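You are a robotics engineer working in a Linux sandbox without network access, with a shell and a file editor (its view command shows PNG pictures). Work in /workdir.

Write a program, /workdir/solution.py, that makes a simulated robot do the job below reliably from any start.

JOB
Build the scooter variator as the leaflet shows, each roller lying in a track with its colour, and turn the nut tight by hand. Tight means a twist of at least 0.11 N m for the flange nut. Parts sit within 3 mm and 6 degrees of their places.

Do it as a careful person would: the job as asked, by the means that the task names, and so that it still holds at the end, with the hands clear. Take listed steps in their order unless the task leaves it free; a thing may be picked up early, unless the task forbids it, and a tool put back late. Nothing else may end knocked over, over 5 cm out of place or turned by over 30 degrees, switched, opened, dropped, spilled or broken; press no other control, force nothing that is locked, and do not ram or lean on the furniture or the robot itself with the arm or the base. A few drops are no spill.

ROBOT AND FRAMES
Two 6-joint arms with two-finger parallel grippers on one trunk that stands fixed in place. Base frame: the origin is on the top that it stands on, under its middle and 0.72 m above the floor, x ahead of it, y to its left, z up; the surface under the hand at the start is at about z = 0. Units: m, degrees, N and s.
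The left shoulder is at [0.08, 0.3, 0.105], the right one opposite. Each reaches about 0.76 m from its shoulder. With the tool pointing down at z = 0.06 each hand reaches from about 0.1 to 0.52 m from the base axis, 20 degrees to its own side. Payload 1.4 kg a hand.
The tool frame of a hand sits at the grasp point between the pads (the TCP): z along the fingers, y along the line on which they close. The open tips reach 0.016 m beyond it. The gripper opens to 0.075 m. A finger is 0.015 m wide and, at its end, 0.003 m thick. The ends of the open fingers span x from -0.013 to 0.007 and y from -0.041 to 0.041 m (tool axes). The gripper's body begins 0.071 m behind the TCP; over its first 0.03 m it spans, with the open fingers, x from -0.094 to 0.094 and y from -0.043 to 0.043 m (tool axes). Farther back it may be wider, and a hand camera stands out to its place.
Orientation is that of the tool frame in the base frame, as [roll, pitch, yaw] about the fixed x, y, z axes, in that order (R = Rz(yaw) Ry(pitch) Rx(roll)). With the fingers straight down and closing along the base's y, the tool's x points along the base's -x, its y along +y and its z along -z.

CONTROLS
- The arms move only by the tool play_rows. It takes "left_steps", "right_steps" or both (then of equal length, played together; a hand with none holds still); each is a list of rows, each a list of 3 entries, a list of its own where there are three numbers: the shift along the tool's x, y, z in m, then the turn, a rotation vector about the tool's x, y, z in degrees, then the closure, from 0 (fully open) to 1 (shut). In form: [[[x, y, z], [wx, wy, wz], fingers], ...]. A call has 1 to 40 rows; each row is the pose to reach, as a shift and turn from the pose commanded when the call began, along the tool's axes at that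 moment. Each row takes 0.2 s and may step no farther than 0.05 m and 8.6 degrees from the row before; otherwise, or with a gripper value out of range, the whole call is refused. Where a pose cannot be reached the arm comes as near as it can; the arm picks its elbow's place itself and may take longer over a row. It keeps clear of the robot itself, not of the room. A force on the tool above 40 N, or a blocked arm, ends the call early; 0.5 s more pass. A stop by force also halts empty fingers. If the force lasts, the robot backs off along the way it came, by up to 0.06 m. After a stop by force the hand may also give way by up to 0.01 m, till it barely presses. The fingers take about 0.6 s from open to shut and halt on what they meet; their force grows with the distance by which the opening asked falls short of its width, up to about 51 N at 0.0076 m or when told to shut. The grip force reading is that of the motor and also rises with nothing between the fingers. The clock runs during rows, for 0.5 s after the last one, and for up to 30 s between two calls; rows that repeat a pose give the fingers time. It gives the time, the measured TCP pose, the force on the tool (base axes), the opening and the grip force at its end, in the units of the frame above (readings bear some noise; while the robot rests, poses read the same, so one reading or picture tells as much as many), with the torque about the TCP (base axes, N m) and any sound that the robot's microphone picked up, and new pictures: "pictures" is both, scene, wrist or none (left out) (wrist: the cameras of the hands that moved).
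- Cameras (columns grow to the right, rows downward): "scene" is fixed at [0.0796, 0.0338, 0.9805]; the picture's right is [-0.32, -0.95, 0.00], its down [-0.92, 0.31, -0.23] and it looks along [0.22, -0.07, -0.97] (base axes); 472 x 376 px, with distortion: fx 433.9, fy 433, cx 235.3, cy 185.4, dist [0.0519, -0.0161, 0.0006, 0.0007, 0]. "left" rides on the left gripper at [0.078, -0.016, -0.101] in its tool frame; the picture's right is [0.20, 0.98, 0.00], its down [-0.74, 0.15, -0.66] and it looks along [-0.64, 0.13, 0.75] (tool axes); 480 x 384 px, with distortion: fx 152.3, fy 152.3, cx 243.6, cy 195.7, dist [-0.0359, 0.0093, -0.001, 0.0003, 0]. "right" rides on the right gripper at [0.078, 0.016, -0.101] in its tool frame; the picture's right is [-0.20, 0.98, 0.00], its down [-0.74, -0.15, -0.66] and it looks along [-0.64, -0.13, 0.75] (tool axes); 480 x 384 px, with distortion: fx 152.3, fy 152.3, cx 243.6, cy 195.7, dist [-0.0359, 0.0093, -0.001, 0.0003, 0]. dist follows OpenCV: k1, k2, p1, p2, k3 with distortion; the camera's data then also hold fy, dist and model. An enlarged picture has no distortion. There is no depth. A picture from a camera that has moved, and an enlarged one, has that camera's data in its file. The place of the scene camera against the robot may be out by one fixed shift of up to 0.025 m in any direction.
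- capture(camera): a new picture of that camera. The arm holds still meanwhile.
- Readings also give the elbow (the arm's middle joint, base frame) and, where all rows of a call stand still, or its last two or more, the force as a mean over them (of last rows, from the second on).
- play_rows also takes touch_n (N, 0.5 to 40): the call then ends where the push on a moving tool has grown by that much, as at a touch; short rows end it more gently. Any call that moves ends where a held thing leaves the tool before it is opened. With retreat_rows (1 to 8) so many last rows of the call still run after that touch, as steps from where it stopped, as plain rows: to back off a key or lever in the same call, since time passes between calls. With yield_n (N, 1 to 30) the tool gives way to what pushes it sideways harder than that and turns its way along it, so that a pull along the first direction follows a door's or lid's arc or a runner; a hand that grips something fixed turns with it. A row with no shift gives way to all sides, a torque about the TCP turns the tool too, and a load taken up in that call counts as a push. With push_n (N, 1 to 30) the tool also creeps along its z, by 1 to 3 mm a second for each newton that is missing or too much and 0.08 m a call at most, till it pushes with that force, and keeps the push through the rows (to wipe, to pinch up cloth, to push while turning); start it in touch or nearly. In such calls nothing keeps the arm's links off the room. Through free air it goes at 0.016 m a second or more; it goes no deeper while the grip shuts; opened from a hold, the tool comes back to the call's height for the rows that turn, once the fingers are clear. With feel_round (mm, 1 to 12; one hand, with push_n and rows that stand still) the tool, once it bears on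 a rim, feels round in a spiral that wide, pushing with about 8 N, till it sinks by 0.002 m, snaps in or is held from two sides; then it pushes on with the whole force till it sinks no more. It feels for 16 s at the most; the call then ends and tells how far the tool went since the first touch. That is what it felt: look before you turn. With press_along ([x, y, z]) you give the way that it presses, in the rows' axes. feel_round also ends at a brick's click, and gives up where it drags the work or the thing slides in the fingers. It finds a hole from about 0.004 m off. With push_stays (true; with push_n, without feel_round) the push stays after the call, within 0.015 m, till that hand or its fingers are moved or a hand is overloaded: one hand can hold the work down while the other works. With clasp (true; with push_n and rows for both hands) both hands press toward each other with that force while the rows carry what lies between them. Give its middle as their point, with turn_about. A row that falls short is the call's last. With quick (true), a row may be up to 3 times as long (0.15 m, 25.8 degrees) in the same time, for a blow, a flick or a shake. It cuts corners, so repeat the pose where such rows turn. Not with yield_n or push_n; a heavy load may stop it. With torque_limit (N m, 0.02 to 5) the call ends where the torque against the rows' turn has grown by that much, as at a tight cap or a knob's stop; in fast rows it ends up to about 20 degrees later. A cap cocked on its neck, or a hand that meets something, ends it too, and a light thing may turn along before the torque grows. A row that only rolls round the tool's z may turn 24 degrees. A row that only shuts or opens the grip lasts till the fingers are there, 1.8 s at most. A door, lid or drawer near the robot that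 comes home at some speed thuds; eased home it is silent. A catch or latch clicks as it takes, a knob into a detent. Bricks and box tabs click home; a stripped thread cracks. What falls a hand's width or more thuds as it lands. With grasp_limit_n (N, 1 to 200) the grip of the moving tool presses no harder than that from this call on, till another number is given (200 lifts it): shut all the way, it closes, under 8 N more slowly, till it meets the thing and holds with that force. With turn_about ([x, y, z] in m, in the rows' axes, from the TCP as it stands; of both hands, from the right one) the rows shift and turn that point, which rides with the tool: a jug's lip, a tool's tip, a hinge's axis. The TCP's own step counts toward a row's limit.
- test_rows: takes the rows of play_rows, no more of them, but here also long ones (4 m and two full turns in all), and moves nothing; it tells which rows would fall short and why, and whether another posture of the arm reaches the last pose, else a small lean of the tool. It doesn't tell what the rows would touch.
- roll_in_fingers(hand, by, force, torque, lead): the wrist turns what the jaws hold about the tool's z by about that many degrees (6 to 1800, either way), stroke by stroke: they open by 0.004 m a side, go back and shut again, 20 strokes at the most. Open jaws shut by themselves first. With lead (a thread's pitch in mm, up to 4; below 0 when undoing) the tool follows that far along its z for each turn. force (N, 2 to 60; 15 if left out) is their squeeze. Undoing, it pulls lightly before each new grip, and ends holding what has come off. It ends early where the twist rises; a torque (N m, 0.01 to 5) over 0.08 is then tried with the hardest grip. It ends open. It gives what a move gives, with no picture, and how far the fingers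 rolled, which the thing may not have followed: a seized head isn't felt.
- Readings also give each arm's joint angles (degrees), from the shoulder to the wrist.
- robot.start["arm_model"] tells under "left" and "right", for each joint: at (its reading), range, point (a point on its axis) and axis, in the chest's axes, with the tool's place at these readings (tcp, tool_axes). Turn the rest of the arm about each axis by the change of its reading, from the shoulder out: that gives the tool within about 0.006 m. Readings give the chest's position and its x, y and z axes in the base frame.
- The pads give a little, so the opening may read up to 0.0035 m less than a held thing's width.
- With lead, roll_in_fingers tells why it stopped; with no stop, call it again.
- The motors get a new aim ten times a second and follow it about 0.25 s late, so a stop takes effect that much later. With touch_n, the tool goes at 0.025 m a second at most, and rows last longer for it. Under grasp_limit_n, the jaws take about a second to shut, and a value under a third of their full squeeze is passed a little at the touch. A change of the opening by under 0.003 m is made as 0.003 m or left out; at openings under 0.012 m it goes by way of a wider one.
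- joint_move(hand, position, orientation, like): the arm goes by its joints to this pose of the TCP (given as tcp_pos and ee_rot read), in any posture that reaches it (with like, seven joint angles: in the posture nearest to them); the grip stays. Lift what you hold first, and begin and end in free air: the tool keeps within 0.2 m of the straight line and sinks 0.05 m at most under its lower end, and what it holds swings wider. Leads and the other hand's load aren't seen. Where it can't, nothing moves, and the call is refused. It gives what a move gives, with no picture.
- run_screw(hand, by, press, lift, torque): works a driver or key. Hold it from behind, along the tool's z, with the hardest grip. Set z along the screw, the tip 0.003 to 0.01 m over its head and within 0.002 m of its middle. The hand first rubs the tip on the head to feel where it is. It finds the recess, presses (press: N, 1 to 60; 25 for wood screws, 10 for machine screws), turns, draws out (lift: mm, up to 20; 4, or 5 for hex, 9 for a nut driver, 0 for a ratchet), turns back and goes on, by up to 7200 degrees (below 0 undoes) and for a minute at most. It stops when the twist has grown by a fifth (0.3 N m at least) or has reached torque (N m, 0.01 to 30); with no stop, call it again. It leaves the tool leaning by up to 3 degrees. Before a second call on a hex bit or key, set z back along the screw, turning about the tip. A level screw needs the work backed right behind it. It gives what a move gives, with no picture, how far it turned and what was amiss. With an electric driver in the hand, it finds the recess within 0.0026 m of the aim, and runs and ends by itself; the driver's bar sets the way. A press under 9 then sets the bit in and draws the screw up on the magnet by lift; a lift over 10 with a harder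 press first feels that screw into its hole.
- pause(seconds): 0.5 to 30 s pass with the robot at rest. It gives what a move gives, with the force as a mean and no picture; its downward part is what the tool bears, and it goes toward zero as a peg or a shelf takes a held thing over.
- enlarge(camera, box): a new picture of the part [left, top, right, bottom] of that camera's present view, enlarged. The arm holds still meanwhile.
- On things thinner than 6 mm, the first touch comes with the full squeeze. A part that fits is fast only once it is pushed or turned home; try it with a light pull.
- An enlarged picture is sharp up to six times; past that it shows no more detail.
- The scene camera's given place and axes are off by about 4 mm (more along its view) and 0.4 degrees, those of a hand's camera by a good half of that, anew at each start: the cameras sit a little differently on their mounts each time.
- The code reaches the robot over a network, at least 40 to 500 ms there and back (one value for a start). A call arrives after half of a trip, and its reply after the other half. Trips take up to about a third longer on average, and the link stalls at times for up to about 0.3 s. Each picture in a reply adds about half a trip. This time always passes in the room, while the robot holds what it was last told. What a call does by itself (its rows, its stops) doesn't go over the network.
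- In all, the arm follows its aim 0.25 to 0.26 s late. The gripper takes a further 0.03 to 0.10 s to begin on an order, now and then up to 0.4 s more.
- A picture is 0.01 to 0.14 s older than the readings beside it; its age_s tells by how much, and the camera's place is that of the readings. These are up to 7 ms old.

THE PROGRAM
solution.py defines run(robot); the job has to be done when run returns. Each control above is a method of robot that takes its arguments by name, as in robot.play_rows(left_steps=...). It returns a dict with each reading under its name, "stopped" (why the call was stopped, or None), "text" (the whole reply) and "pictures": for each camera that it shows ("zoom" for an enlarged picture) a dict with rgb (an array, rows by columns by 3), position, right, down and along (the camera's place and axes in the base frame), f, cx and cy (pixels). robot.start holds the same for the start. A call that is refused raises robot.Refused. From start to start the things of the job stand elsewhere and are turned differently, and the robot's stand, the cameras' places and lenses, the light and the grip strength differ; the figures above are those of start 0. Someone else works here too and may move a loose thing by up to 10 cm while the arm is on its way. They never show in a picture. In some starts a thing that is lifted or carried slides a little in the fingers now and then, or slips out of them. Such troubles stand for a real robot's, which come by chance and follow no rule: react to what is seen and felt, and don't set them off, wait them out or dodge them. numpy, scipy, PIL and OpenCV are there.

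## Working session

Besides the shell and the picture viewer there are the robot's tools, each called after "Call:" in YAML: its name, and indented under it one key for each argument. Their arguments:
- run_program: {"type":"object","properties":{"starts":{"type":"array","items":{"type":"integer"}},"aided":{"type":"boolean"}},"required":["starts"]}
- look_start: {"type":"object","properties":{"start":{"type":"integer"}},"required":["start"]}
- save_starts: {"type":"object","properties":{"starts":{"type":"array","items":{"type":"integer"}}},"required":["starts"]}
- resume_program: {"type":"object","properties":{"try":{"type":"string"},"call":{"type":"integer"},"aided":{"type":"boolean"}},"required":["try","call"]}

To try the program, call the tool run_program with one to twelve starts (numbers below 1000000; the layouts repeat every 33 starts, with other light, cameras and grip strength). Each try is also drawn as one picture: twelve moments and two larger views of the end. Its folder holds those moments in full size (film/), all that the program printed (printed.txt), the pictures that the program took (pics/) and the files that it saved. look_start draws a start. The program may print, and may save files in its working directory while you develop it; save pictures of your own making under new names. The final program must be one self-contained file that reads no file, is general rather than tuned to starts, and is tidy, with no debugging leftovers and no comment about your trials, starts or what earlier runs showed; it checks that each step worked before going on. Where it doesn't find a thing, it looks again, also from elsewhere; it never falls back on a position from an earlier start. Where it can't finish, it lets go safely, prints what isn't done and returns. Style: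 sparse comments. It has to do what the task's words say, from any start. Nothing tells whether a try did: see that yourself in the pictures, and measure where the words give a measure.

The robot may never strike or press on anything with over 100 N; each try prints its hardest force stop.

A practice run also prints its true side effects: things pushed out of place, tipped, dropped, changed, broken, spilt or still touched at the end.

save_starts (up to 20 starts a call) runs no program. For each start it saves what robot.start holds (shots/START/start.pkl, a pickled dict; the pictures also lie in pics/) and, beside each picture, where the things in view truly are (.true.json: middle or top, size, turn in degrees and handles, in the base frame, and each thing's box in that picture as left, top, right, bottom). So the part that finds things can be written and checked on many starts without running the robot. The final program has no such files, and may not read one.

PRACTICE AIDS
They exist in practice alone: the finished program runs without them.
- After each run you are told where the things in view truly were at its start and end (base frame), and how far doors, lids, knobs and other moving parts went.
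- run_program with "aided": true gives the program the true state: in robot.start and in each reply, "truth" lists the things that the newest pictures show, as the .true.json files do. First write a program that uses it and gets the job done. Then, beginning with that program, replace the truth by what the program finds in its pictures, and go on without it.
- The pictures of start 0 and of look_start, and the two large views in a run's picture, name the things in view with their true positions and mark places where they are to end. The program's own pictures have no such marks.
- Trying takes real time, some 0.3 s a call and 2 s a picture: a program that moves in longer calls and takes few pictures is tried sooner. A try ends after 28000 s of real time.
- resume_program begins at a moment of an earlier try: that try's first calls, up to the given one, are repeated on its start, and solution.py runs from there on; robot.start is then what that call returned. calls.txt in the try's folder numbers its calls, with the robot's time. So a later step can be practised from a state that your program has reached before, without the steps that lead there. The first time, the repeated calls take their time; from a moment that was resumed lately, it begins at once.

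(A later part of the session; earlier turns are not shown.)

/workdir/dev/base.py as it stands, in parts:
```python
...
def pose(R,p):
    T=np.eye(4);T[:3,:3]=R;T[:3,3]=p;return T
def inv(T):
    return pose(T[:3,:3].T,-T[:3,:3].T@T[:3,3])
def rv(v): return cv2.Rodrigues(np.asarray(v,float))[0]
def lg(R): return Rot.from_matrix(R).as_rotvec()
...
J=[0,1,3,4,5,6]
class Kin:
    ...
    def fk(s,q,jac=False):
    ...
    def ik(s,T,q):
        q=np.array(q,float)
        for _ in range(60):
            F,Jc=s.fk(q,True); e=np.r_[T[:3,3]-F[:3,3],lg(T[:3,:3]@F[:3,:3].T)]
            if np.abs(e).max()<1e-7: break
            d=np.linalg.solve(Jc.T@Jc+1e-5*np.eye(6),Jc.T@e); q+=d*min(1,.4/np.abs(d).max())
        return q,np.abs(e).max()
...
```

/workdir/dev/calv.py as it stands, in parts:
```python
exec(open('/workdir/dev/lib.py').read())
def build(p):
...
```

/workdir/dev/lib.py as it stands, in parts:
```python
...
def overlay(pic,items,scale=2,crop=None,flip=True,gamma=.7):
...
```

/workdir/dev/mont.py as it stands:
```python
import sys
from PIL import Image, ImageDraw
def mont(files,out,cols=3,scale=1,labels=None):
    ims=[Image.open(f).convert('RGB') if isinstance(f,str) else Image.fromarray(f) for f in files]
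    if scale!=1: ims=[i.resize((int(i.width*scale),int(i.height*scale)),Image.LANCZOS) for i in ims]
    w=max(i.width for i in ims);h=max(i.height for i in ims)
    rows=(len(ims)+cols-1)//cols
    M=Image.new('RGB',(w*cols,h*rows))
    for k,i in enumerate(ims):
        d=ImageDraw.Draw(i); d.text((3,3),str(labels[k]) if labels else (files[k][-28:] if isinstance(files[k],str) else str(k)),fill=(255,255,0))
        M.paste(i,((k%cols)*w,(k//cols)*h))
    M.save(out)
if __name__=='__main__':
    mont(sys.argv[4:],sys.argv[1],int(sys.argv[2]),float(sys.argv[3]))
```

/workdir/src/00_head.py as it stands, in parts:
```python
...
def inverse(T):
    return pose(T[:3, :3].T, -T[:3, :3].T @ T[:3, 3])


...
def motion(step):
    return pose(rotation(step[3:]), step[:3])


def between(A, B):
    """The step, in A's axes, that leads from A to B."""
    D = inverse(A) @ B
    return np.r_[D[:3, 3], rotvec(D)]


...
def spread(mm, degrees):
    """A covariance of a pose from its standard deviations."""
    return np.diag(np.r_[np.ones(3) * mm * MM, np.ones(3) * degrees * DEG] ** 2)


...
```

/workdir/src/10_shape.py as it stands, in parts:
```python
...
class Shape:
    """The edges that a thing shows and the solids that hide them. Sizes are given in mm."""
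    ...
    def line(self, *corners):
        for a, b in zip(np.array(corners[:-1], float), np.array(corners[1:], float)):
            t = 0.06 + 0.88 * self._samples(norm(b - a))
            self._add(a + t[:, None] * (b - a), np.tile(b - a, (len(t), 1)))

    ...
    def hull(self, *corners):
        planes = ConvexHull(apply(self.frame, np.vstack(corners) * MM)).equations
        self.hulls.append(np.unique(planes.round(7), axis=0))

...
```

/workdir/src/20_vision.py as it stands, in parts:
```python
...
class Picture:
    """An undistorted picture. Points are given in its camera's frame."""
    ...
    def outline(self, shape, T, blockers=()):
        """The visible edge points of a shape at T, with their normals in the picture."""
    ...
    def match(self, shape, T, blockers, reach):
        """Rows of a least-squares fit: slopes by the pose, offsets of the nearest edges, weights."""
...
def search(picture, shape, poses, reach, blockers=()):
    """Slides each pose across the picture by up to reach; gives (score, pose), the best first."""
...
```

View /workdir/view/z.png

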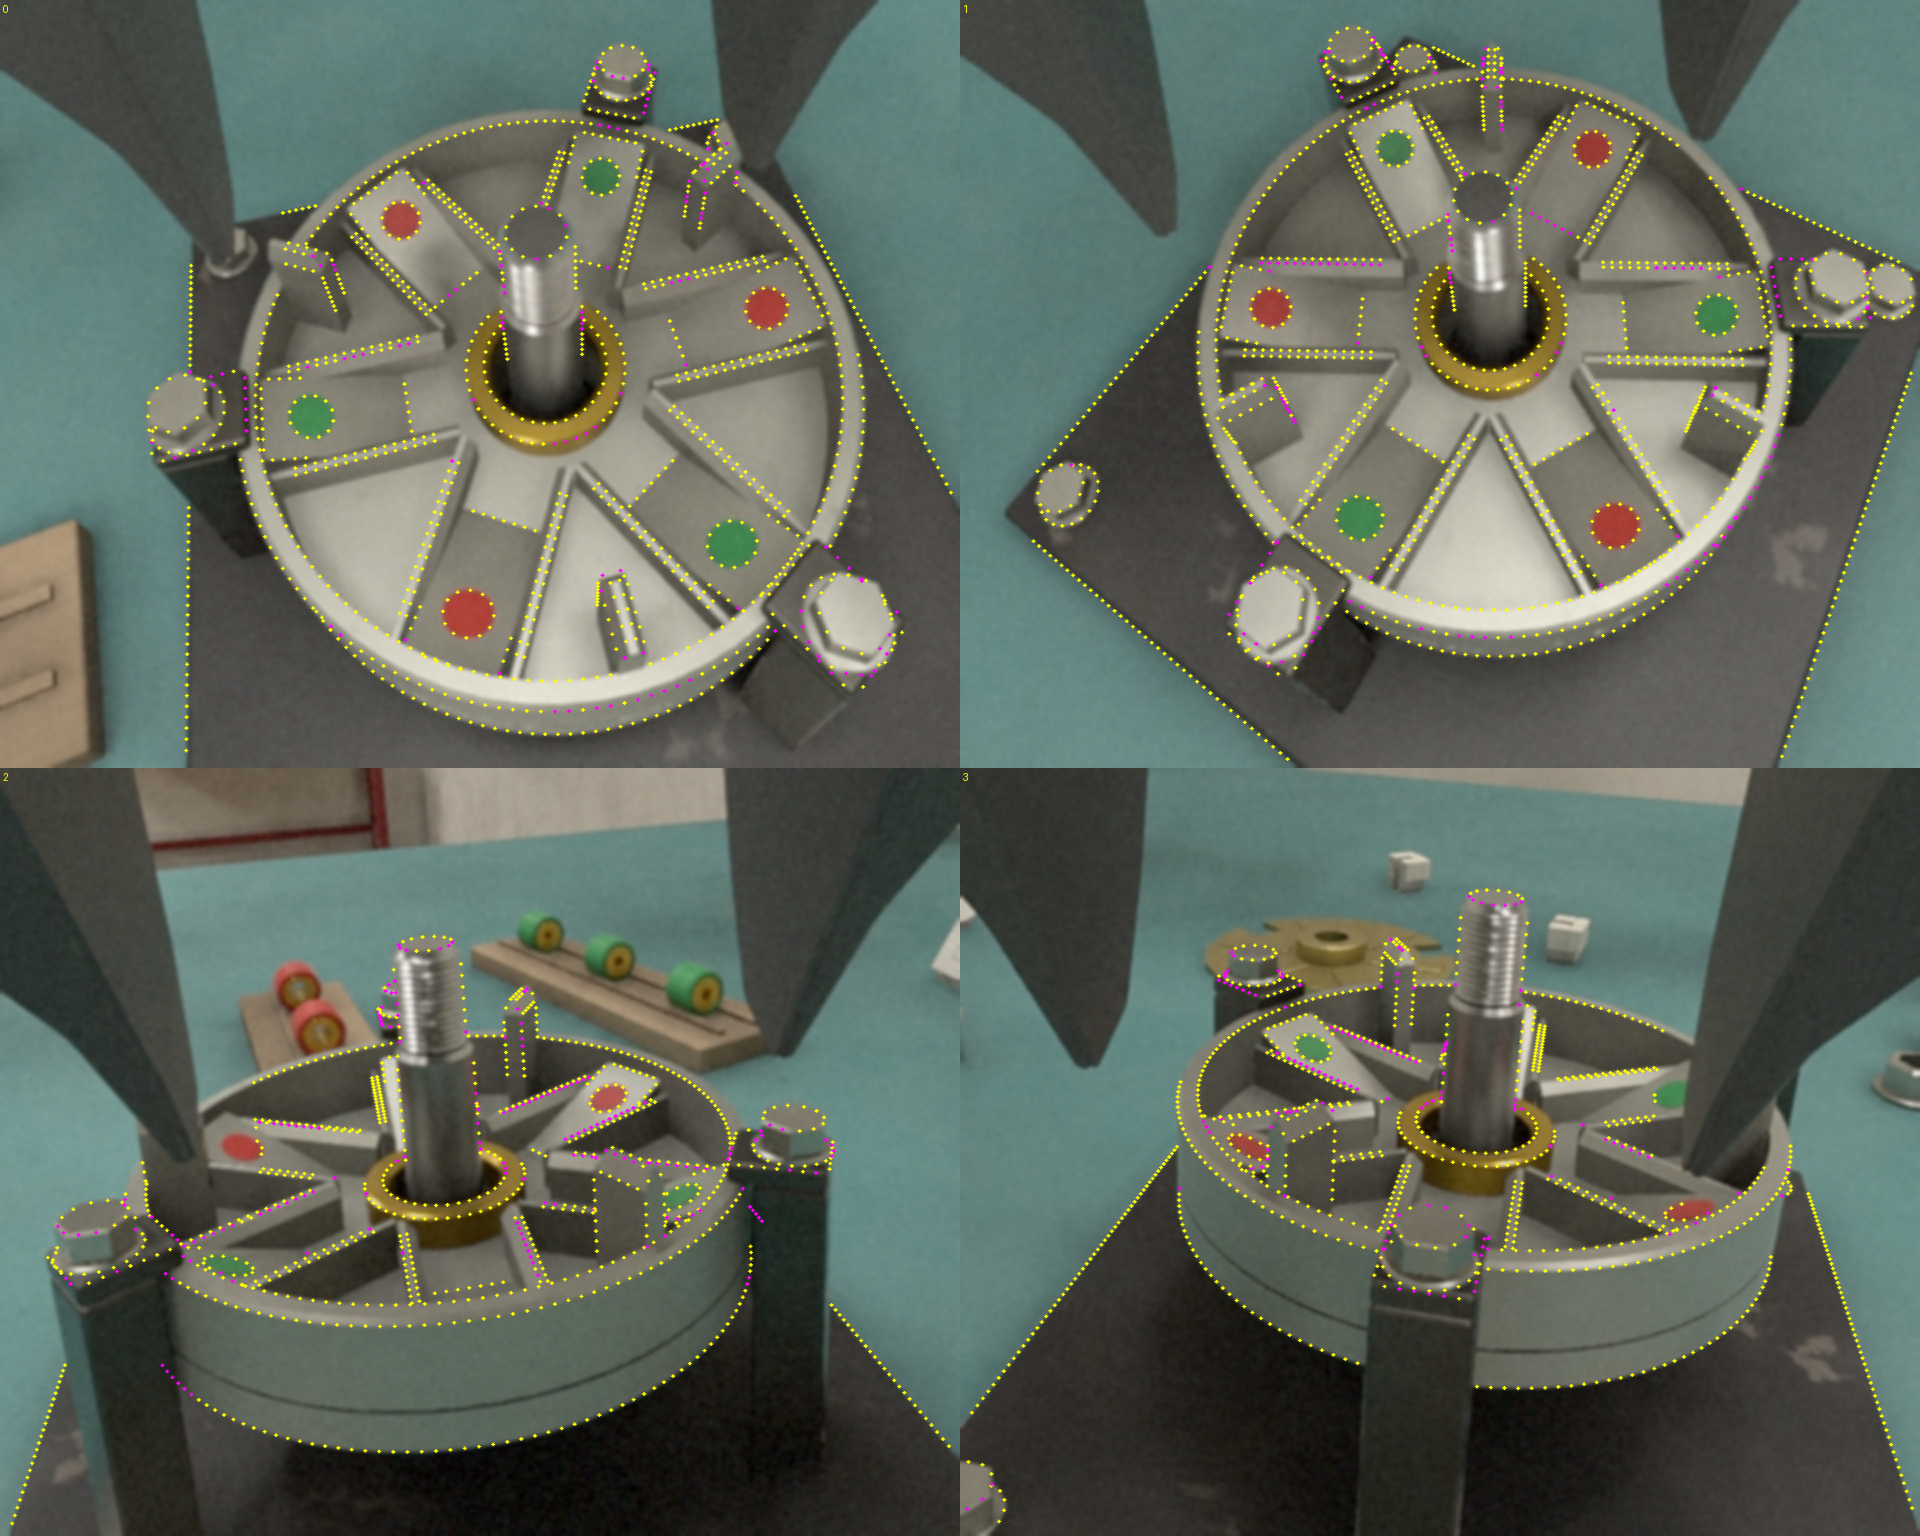

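```bash
cd /workdir; cat > dev/kerr.py <<'E'
exec(open('/workdir/dev/base.py').read())
from scipy.optimize import least_squares
D=pickle.load(open('/workdir/dev/poses0.pkl','rb')); st=pickle.load(open('/workdir/shots/0/start.pkl','rb'))
V=pose(np.eye(3),[.293,0,0])
K={h:Kin(st,h) for h in ('left','right')}
for h,q,T,C,S in D:
    M=inv(T)@S; Tt=V@C@inv(M); qr,_=K[h].ik(T,q); qt,_=K[h].ik(Tt,qr)
    print(h[0],np.degrees(qr).round(0),'dq',np.degrees(qt-qr).round(2),'dp',((Tt-T)[:3,3]*1e3).round(1),'rot(base)',np.degrees(lg(Tt[:3,:3]@T[:3,:3].T)).round(2))
E
python3 dev/kerr.py
```

```text
r [50. 36. 56. 88. 90.  6.] dq [ 1.38 -3.94  6.7  -6.69 -0.23  1.73] dp [-6.2 10.  -4.1] rot(base) [ 3.21 -2.27 -0.34]
r [45. 32. 64. 84. 90. 46.] dq [ 1.45 -4.06  6.5  -6.22 -0.15  1.74] dp [-7.1  8.4 -2.6] rot(base) [ 2.87 -2.47 -0.28]
r [44. 24. 75. 81. 90. 89.] dq [ 1.8  -3.69  5.32 -5.24 -0.32  2.05] dp [-8.9  9.2  0.1] rot(base) [ 2.8  -2.3  -0.24]
r [ 44.  21.  83.  76.  90. 105.] dq [ 1.8  -3.41  4.73 -4.86 -0.4   2.16] dp [-8.8  9.1  0.9] rot(base) [ 2.8  -2.19 -0.34]
r [49. 26. 76. 78. 90. 50.] dq [ 1.48 -3.4   5.2  -5.53 -0.14  1.98] dp [-6.9  8.4 -2.5] rot(base) [ 2.96 -2.27 -0.49]
r [51. 16. 78. 71. 92.  6.] dq [ 1.7  -3.17  4.41 -5.08  0.35  1.87] dp [-6.7  9.5  0.2] rot(base) [ 3.18 -2.27 -0.19]
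r [ 54.  34.  59.  86.  90. -35.] dq [ 1.37 -3.11  5.38 -6.33 -0.5   1.84] dp [-5.9 12.  -4.3] rot(base) [ 3.63 -1.87 -0.45]
r [ 57.  24.  75.  81.  90. -92.] dq [ 1.89 -1.97  3.26 -5.17 -0.76  2.37] dp [-8.2 14.6 -2.2] rot(base) [ 3.71 -1.37 -0.45]
r [ 51.  24.  82.  74.  90. -98.] dq [ 1.71 -2.3   3.62 -5.3  -0.89  2.1 ] dp [-7.  13.7 -1.4] rot(base) [ 3.71 -1.7  -0.36]
r [ 38.   2. 110.  48.  67. -47.] dq [ 1.46 -3.47  3.82 -5.34  0.14  1.66] dp [-3.8  8.4  4. ] rot(base) [ 3.07 -3.11 -0.01]
r [ 54. -14. 132.  28.  95.   8.] dq [ 2.89 -3.04  2.65 -3.2   1.48  2.04] dp [-9.5  8.2  4.9] rot(base) [ 3.12 -2.15  0.38]
l [49. 36. 56. 88. 90.  6.] dq [ 1.68 -1.22  2.63 -3.13  1.75  0.66] dp [-2.6 -7.2 -4.1] rot(base) [-0.21 -2.44 -0.98]
l [45. 32. 65. 84. 90. 47.] dq [ 1.58 -1.26  2.5  -2.99  1.85  0.47] dp [-2.1 -5.5 -4.2] rot(base) [ 0.01 -2.54 -1.08]
l [43. 24. 76. 81. 90. 90.] dq [ 1.62 -1.46  2.58 -2.85  1.92  0.51] dp [-3.1 -4.1 -3.6] rot(base) [ 0.17 -2.58 -1.09]
l [ 43.  21.  84.  75.  90. 105.] dq [ 1.59 -1.4   2.42 -2.69  1.95  0.6 ] dp [-3.1 -3.5 -3.2] rot(base) [ 0.22 -2.56 -0.95]
l [48. 26. 76. 78. 90. 50.] dq [ 1.54 -1.05  2.07 -2.79  1.95  0.63] dp [-1.5 -4.9 -4.2] rot(base) [-0.07 -2.63 -0.87]
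l [50. 16. 78. 71. 92.  7.] dq [ 1.95 -0.97  1.74 -2.36  2.24  0.75] dp [-3.  -6.5 -1.4] rot(base) [-0.05 -2.55 -0.63]
l [ 54.  33.  60.  86.  90. -35.] dq [ 1.77 -0.96  2.27 -2.91  1.7   0.91] dp [-3.4 -7.8 -3.4] rot(base) [-0.34 -2.31 -0.83]
l [ 57.  23.  76.  81.  90. -92.] dq [ 2.03 -0.84  1.92 -2.51  1.67  1.16] dp [-5.3 -7.5 -1.8] rot(base) [-0.33 -2.18 -0.85]
l [ 51.  24.  82.  74.  90. -98.] dq [ 2.01 -1.04  2.1  -2.52  1.61  0.98] dp [-5.4 -7.3 -1.2] rot(base) [-0.17 -2.17 -1.  ]
l [ 37.   2. 110.  49.  67. -47.] dq [ 2.01 -1.7   1.96 -2.54  2.19  0.74] dp [-3.3 -4.6  0.1] rot(base) [ 0.17 -2.68 -0.58]
l [ 54. -15. 132.  28.  96.   8.] dq [ 2.61 -0.99  1.09 -1.56  2.88  0.67] dp [-4.  -4.5  1.5] rot(base) [-0.14 -2.47 -0.39]
```

```bash
cd /workdir; cat > dev/kerr2.py <<'E'
exec(open('/workdir/dev/base.py').read())
from scipy.optimize import least_squares
D=pickle.load(open('/workdir/dev/poses0.pkl','rb')); st=pickle.load(open('/workdir/shots/0/start.pkl','rb'))
K={h:Kin(st,h) for h in ('left','right')}
def mo(x): return pose(rv(x[3:]),x[:3])
for name,(so,ss,sb) in dict(off=(2,1e-3,1e-3),sag=(2,2,1e-3),base=(2,1e-3,1),both=(2,2,1)).items():
  def f(x,show=False):
    V=pose(np.eye(3),[.293+x[0]*.005,x[1]*.002,x[2]*.002]); out=[x]
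    for h,q,T,C,S in D:
        y=x[3:24] if h=='left' else x[24:]; k=K[h]; qr=QR[id(T)]; _,Jc=k.fk(qr,True)
        lever=-(Jc[2,:]+np.cross(Jc[3:].T,T[:3,:3]@[-.044,0,-.12])[:,2])/.3
        dq=np.radians(y[:6]*so); dq[1:4]+=np.radians(y[6:9]*ss)*lever[1:4]
        B=pose(np.eye(3),k.pt[0])@mo(np.r_[y[15:18]*.003,np.radians(y[18:21])]*sb)@pose(np.eye(3),-k.pt[0])
        P=B@k.fk(qr+dq)@inv(T)@S@mo(np.r_[y[9:12]*.002,np.radians(y[12:15]*.25)])
        M=inv(T)@S; A=P@inv(M); Bm=V@C@inv(M); e=np.r_[(Bm-A)[:3,3]*1e3,np.degrees(lg(Bm[:3,:3]@A[:3,:3].T))]
        if show: print(h[0],e.round(2))
        out.append(e/[.3,.3,.3,.1,.1,.1])
    return np.concatenate(out)
  QR={id(T):K[h].ik(T,q)[0] for h,q,T,C,S in D}
  r=least_squares(f,np.zeros(45)); x=r.x; e=f(x)[45:].reshape(-1,6)*[.3,.3,.3,.1,.1,.1]
  print(name,'cost',round(r.cost),'rms',e.std(0).round(2),'V',x[:3]*[5,2,2])
  for y in (x[3:24],x[24:]): print('  off',(y[:6]*so).round(2),'sag',(y[6:9]*ss).round(2),'cam',(y[9:12]*2).round(1),(y[12:15]*.25).round(2),'base',(y[15:18]*3*sb).round(1),(y[18:]*sb).round(2))
f(x,True)
E
python3 dev/kerr2.py
```

```text
off cost 184 rms [0.45 0.43 0.6  0.13 0.15 0.17] V [14.6168  3.2607  0.9451]
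  off [-0.24  0.49  0.08 -2.21  1.7  -1.26] sag [-0.  0.  0.] cam [-0.5  1.8 -0.4] [-0.11 -0.15 -0.09] base [ 0. -0.  0.] [ 0. -0.  0.]
  off [ 0.37 -0.07  0.51 -4.21 -0.65  0.55] sag [ 0. -0.  0.] cam [-2.1  0.6 -0.6] [-0.29 -0.26 -0.13] base [-0.  0. -0.] [-0. -0.  0.]
sag cost 159 rms [0.44 0.4  0.52 0.13 0.12 0.17] V [14.4245  1.6594  0.9587]
  off [-0.05  0.62 -1.74 -1.85  1.71 -1.08] sag [0.11 1.41 0.04] cam [-0.5  1.1  0.4] [-0.14 -0.13 -0.07] base [ 0. -0.  0.] [ 0. -0.  0.]
  off [ 0.22 -1.35  0.91 -4.11 -0.66  0.41] sag [ 0.78 -0.2   1.45] cam [-2.1 -0.2  0.2] [-0.31 -0.25 -0.11] base [-0.  0. -0.] [-0. -0.  0.]
base cost 55 rms [0.36 0.31 0.19 0.03 0.04 0.09] V [11.2446  0.4323  0.5426]
  off [ 0.24  0.07  0.52 -2.29  1.02 -0.65] sag [0. 0. 0.] cam [-0.3  1.6 -0.1] [-0.12 -0.07 -0.04] base [ 2.2  0.2 -0.2] [ 0.55 -0.5  -0.06]
  off [-0.49 -0.23  0.28 -4.08 -1.61 -0.21] sag [0. 0. 0.] cam [-2.1  0.9 -1. ] [-0.28 -0.21 -0.1 ] base [-6.2 -1.2 -1.1] [-0.82 -0.49 -0.12]
both cost 45 rms [0.33 0.22 0.13 0.03 0.04 0.09] V [10.5095  0.5387  1.1784]
  off [ 0.25 -0.66  1.39 -2.03  1.04 -0.64] sag [ 0.37 -0.95  1.9 ] cam [-0.3  1.5  0.2] [-0.15 -0.08 -0.04] base [ 2.5 -0.8 -1.2] [ 0.48 -0.53 -0.06]
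  off [-0.48 -0.9   0.33 -3.85 -1.59 -0.21] sag [ 0.42 -0.1   0.97] cam [-2.1  0.6 -0.7] [-0.3  -0.21 -0.09] base [-6.3 -0.4 -1.5] [-0.76 -0.51 -0.12]
r [-0.32  0.2  -0.09 -0.02 -0.03  0.04]
r [-0.28  0.12  0.01 -0.02 -0.05  0.11]
r [-0.34  0.34  0.23  0.03  0.    0.15]
r [ 0.16 -0.16  0.19  0.01  0.03  0.04]
r [ 0.61 -0.39  0.03 -0.02 -0.04 -0.11]
r [ 0.49 -0.3   0.11  0.01 -0.03 -0.13]
r [ 0.25 -0.17 -0.09  0.04 -0.01 -0.07]
r [ 0.11 -0.13 -0.1  -0.1  -0.03 -0.07]
r [-0.26  0.12 -0.3   0.02  0.05  0.01]
r [ 0.1   0.15 -0.02  0.01 -0.05 -0.02]
r [-0.58  0.21  0.01  0.    0.08  0.06]
l [-0.24 -0.16 -0.   -0.04 -0.   -0.02]
l [-0.15 -0.3  -0.01 -0.02  0.03 -0.11]
l [-0.31 -0.18 -0.16 -0.02  0.02 -0.12]
l [-0.   -0.03 -0.2   0.    0.03  0.01]
l [ 0.65  0.21  0.07  0.01 -0.06  0.1 ]
l [ 0.28  0.15  0.03  0.03 -0.06  0.07]
l [ 0.23  0.32 -0.02 -0.   -0.03  0.14]
l [ 0.2   0.26  0.09  0.02 -0.03  0.12]
l [-0.43 -0.32  0.   -0.01  0.05 -0.04]
l [-0.07  0.11  0.22  0.02 -0.   -0.03]
l [-0.11 -0.07 -0.03 -0.    0.01 -0.11]
```

```bash
cd /workdir; export OMP_NUM_THREADS=1; cat > dev/calf.py <<'E'
exec(open('/workdir/dev/lib.py').read())
from scipy.spatial import cKDTree
def build(p,w):
    g=type('g',(),p); s=Shape(1.0)
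    for sd in (-1,1):
        m=lambda *P:[(x,sd*(y+w*500),z) for x,y,z in P]
        fo=m((g.xf0,g.t0,g.zt),(g.xf1,g.t1,g.zk),(g.xf2,g.t2,-40))
        bi=m((g.xb0,g.i0,g.zt),(g.xb1,g.i1,g.zb1),(g.xb2,g.i2,-25))
        fi=m((g.xf0,g.i0,g.zt),(g.xf2,g.i3,-40))
        s.line(*fo); s.line(*bi); s.line(*m((g.xf0,g.i0+.5,g.zt),(g.xf0,g.t0-.5,g.zt))); s.line(*fi)
        s.hull(m((g.xf0,g.t0,g.zt),(g.xf1,g.t1,g.zk),(g.xf0,g.i0,g.zt),(g.xb0,g.i0,g.zt),(g.xb0,g.t0,g.zt),(g.xb1,g.i1,g.zb1),(g.xb2,g.i2,-25),(g.xf2,g.i3,-40)))
    return s
p=dict(xf0=6.5,xf1=6.5,xf2=6.5,t0=2,t1=6,t2=24,zt=16,zk=-4,xb0=-4,xb1=-12,zb1=6,xb2=-40,i0=0,i1=0,i2=1,i3=2)
if os.path.exists('/workdir/dev/pf.json'): p.update(json.load(open('/workdir/dev/pf.json')))
for a in sys.argv[1:]: k,v=a.split('='); p[k]=float(v)
L=[l for r in ('007','008') for l in pickle.load(open(f'/workdir/runs/{r}_start0/log.pkl','rb')) if l['tag']=='fing']
obs=[]
for l in L:
    pic=Picture(l['pic']); obs.append(dict(pic=pic,w=l['w'],h=l['h'],N=inverse(pic.stated)@l['T']))
print([o['w'] for o in obs])
pos={}
for h in ('left','right'):
    o=[o for o in obs if o['h']==h][-2]; S=build(p,o['w']); T=search(o['pic'],S,[o['N']],.004)[0][1]; pos[h]=between(o['N'],T)
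free=[k for k in p if k not in ('zb1',)]; p0=dict(p)
for reach in (12,10,8,8,6,6,4,4,3,3,2,2,1.5,1.5):
    n=len(free); H=np.zeros((n+12,n+12)); gv=np.zeros(n+12); H[:n,:n]=np.eye(n)/2**2; gv[:n]=np.array([p0[k]-p[k] for k in free])/2**2
    for j,h in enumerate(('left','right')):
        sl=slice(n+6*j,n+6*j+6); I=np.linalg.inv(spread(2,.25)); H[sl,sl]+=I; gv[sl]-=I@pos[h]
    for k,v in (('zt',16),('xf0',6.7)): i=free.index(k); H[i,i]+=1e2; gv[i]+=1e2*(v-p[k])
    sh=[]
    for o in obs:
        counts=[]; orig=Shape._samples
        def rec(self,l):
            t=orig(self,l); counts.append(t); return t
        Shape._samples=rec; S=build(p,o['w']); alt=[]
        for k in free:
            it=iter(counts); Shape._samples=lambda self,l: next(it); alt.append(build({**p,k:p[k]+.01},o['w']))
        Shape._samples=orig; T=o['N']@motion(pos[o['h']]); o['T']=T; o['S']=S
        P,N=o['pic'].outline(S,T); J,off,w=o['pic'].match(S,T,(),reach); idx=cKDTree(S.points).query(P)[1]
        A=np.zeros((len(P),n+12)); A[:,:n]=np.array([((a.points[idx]-P)*J[:,:3]).sum(1)/.01 for a in alt]).T; j=o['h']=='right'; A[:,n+6*j:n+6*j+6]=J
        w=w/.7**2; H+=A.T@(A*w[:,None]); gv+=A.T@(w*off); sh.append(((w>.2)&(abs(off)<1)).mean())
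    d=np.linalg.solve(H,gv)
    for k,x in zip(free,d): p[k]=float(p[k]+x)
    pos['left']=pos['left']+d[n:n+6]; pos['right']=pos['right']+d[n+6:]
print(np.round(sh,2)); print(', '.join(f'{k}={v:.2f}' for k,v in p.items()))
for h in pos: print(h,pos[h][:3]*1e3,pos[h][3:]/DEG)
json.dump(p,open('/workdir/dev/pf.json','w'))
mont([overlay(o['pic'],[(o['S'],o['T'])],1.3) for o in (obs[i] for i in (8,9,10,11,12,14))],'/workdir/view/z.png',3)
E
python3 dev/calf.py
```

```text
[0.075, 0.049, 0.023, 0.0, 0.075, 0.049, 0.023, 0.0, 0.075, 0.038, 0.018, 0.0, 0.075, 0.038, 0.018, 0.0]
[0.68 0.54 0.44 0.18 0.68 0.69 0.64 0.21 0.27 0.36 0.31 0.2  0.85 0.55 0.46 0.21]
xf0=6.70, xf1=7.06, xf2=8.61, t0=2.92, t1=7.97, t2=22.94, zt=16.10, zk=-15.01, xb0=-2.52, xb1=-13.85, zb1=6.00, xb2=-40.45, i0=-0.27, i1=-0.06, i2=1.34, i3=1.14
left [ 0.881  0.347 -0.454] [-0.77  -0.53  -0.387]
right [-0.503  3.057 -1.444] [0.432 0.357 0.384]
```

View /workdir/view/z.png

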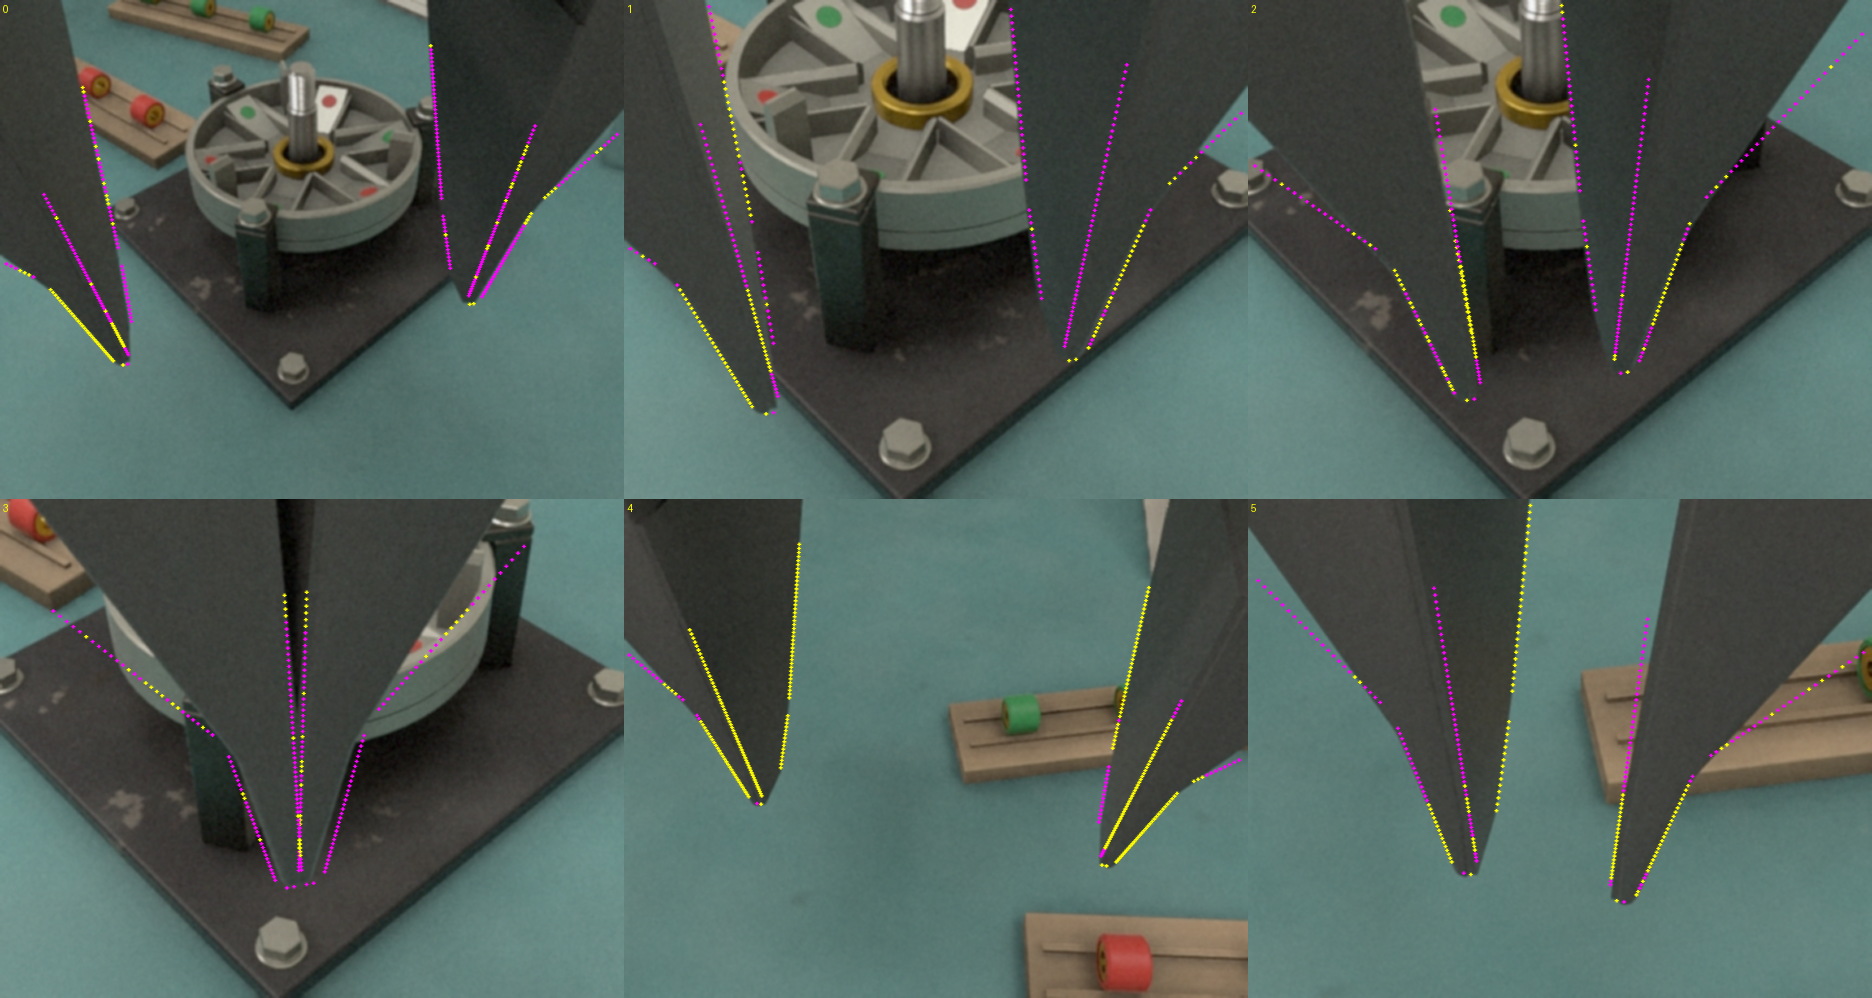

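```bash
cd /workdir; export OMP_NUM_THREADS=1; python3 - <<'E'
s=open('dev/calf.py').read()
s=s.replace("if l['tag']=='fing']","if l['tag']=='fing' and l['w']>0]; L=L[:6]+L[9:]")
s=s.replace("n=len(free); H=np.zeros((n+12,n+12)); gv=np.zeros(n+12);","n=len(free); m=n+12+len(obs); H=np.zeros((m,m)); gv=np.zeros(m);")
s=s.replace("    for o in obs:\n        counts","    for io,o in enumerate(obs):\n        o.setdefault('w0',o['w']); iw=n+12+io; sw=.4 if o['w0']<.074 else .1; H[iw,iw]+=1/sw**2; gv[iw]+=(o['w0']-o['w'])*1e3/sw**2\n        counts")
s=s.replace("A=np.zeros((len(P),n+12));","A=np.zeros((len(P),m)); A[:,iw]=J[:,1]*np.sign(P[:,1])*.5e-3;")
s=s.replace("d[n+6:]","d[n+6:n+12]\n    for o,x in zip(obs,d[n+12:]): o['w']+=x*1e-3")
s=s.replace("(8,9,10,11,12,14)","(0,1,2,4,6,8)").replace("print(np.round(sh,2));","print(np.round(sh,2),[round(o['w']*1e3,2) for o in obs]);")
open('dev/calf.py','w').write(s)
E
python3 dev/calf.py t2=17 xf2=7 t1=7.3 t0=2.5 >/dev/null;python3 dev/calf.py
```

```text
[0.075, 0.049, 0.023, 0.075, 0.049, 0.023, 0.075, 0.038, 0.018]
[0.76 0.84 0.8  0.94 0.9  0.77 0.91 0.82 0.85] [np.float64(75.01), np.float64(48.86), np.float64(22.74), np.float64(74.78), np.float64(48.62), np.float64(22.51), np.float64(75.3), np.float64(37.97), np.float64(17.87)]
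xf0=6.70, xf1=6.32, xf2=6.55, t0=3.10, t1=7.95, t2=19.91, zt=16.05, zk=-10.45, xb0=1.01, xb1=-14.47, zb1=6.00, xb2=-41.87, i0=-0.50, i1=0.15, i2=1.81, i3=2.81
left [ 0.687  0.5   -0.446] [-0.053 -0.026 -0.186]
right [-0.604  2.686 -0.723] [-0.486 -0.042 -0.133]
```

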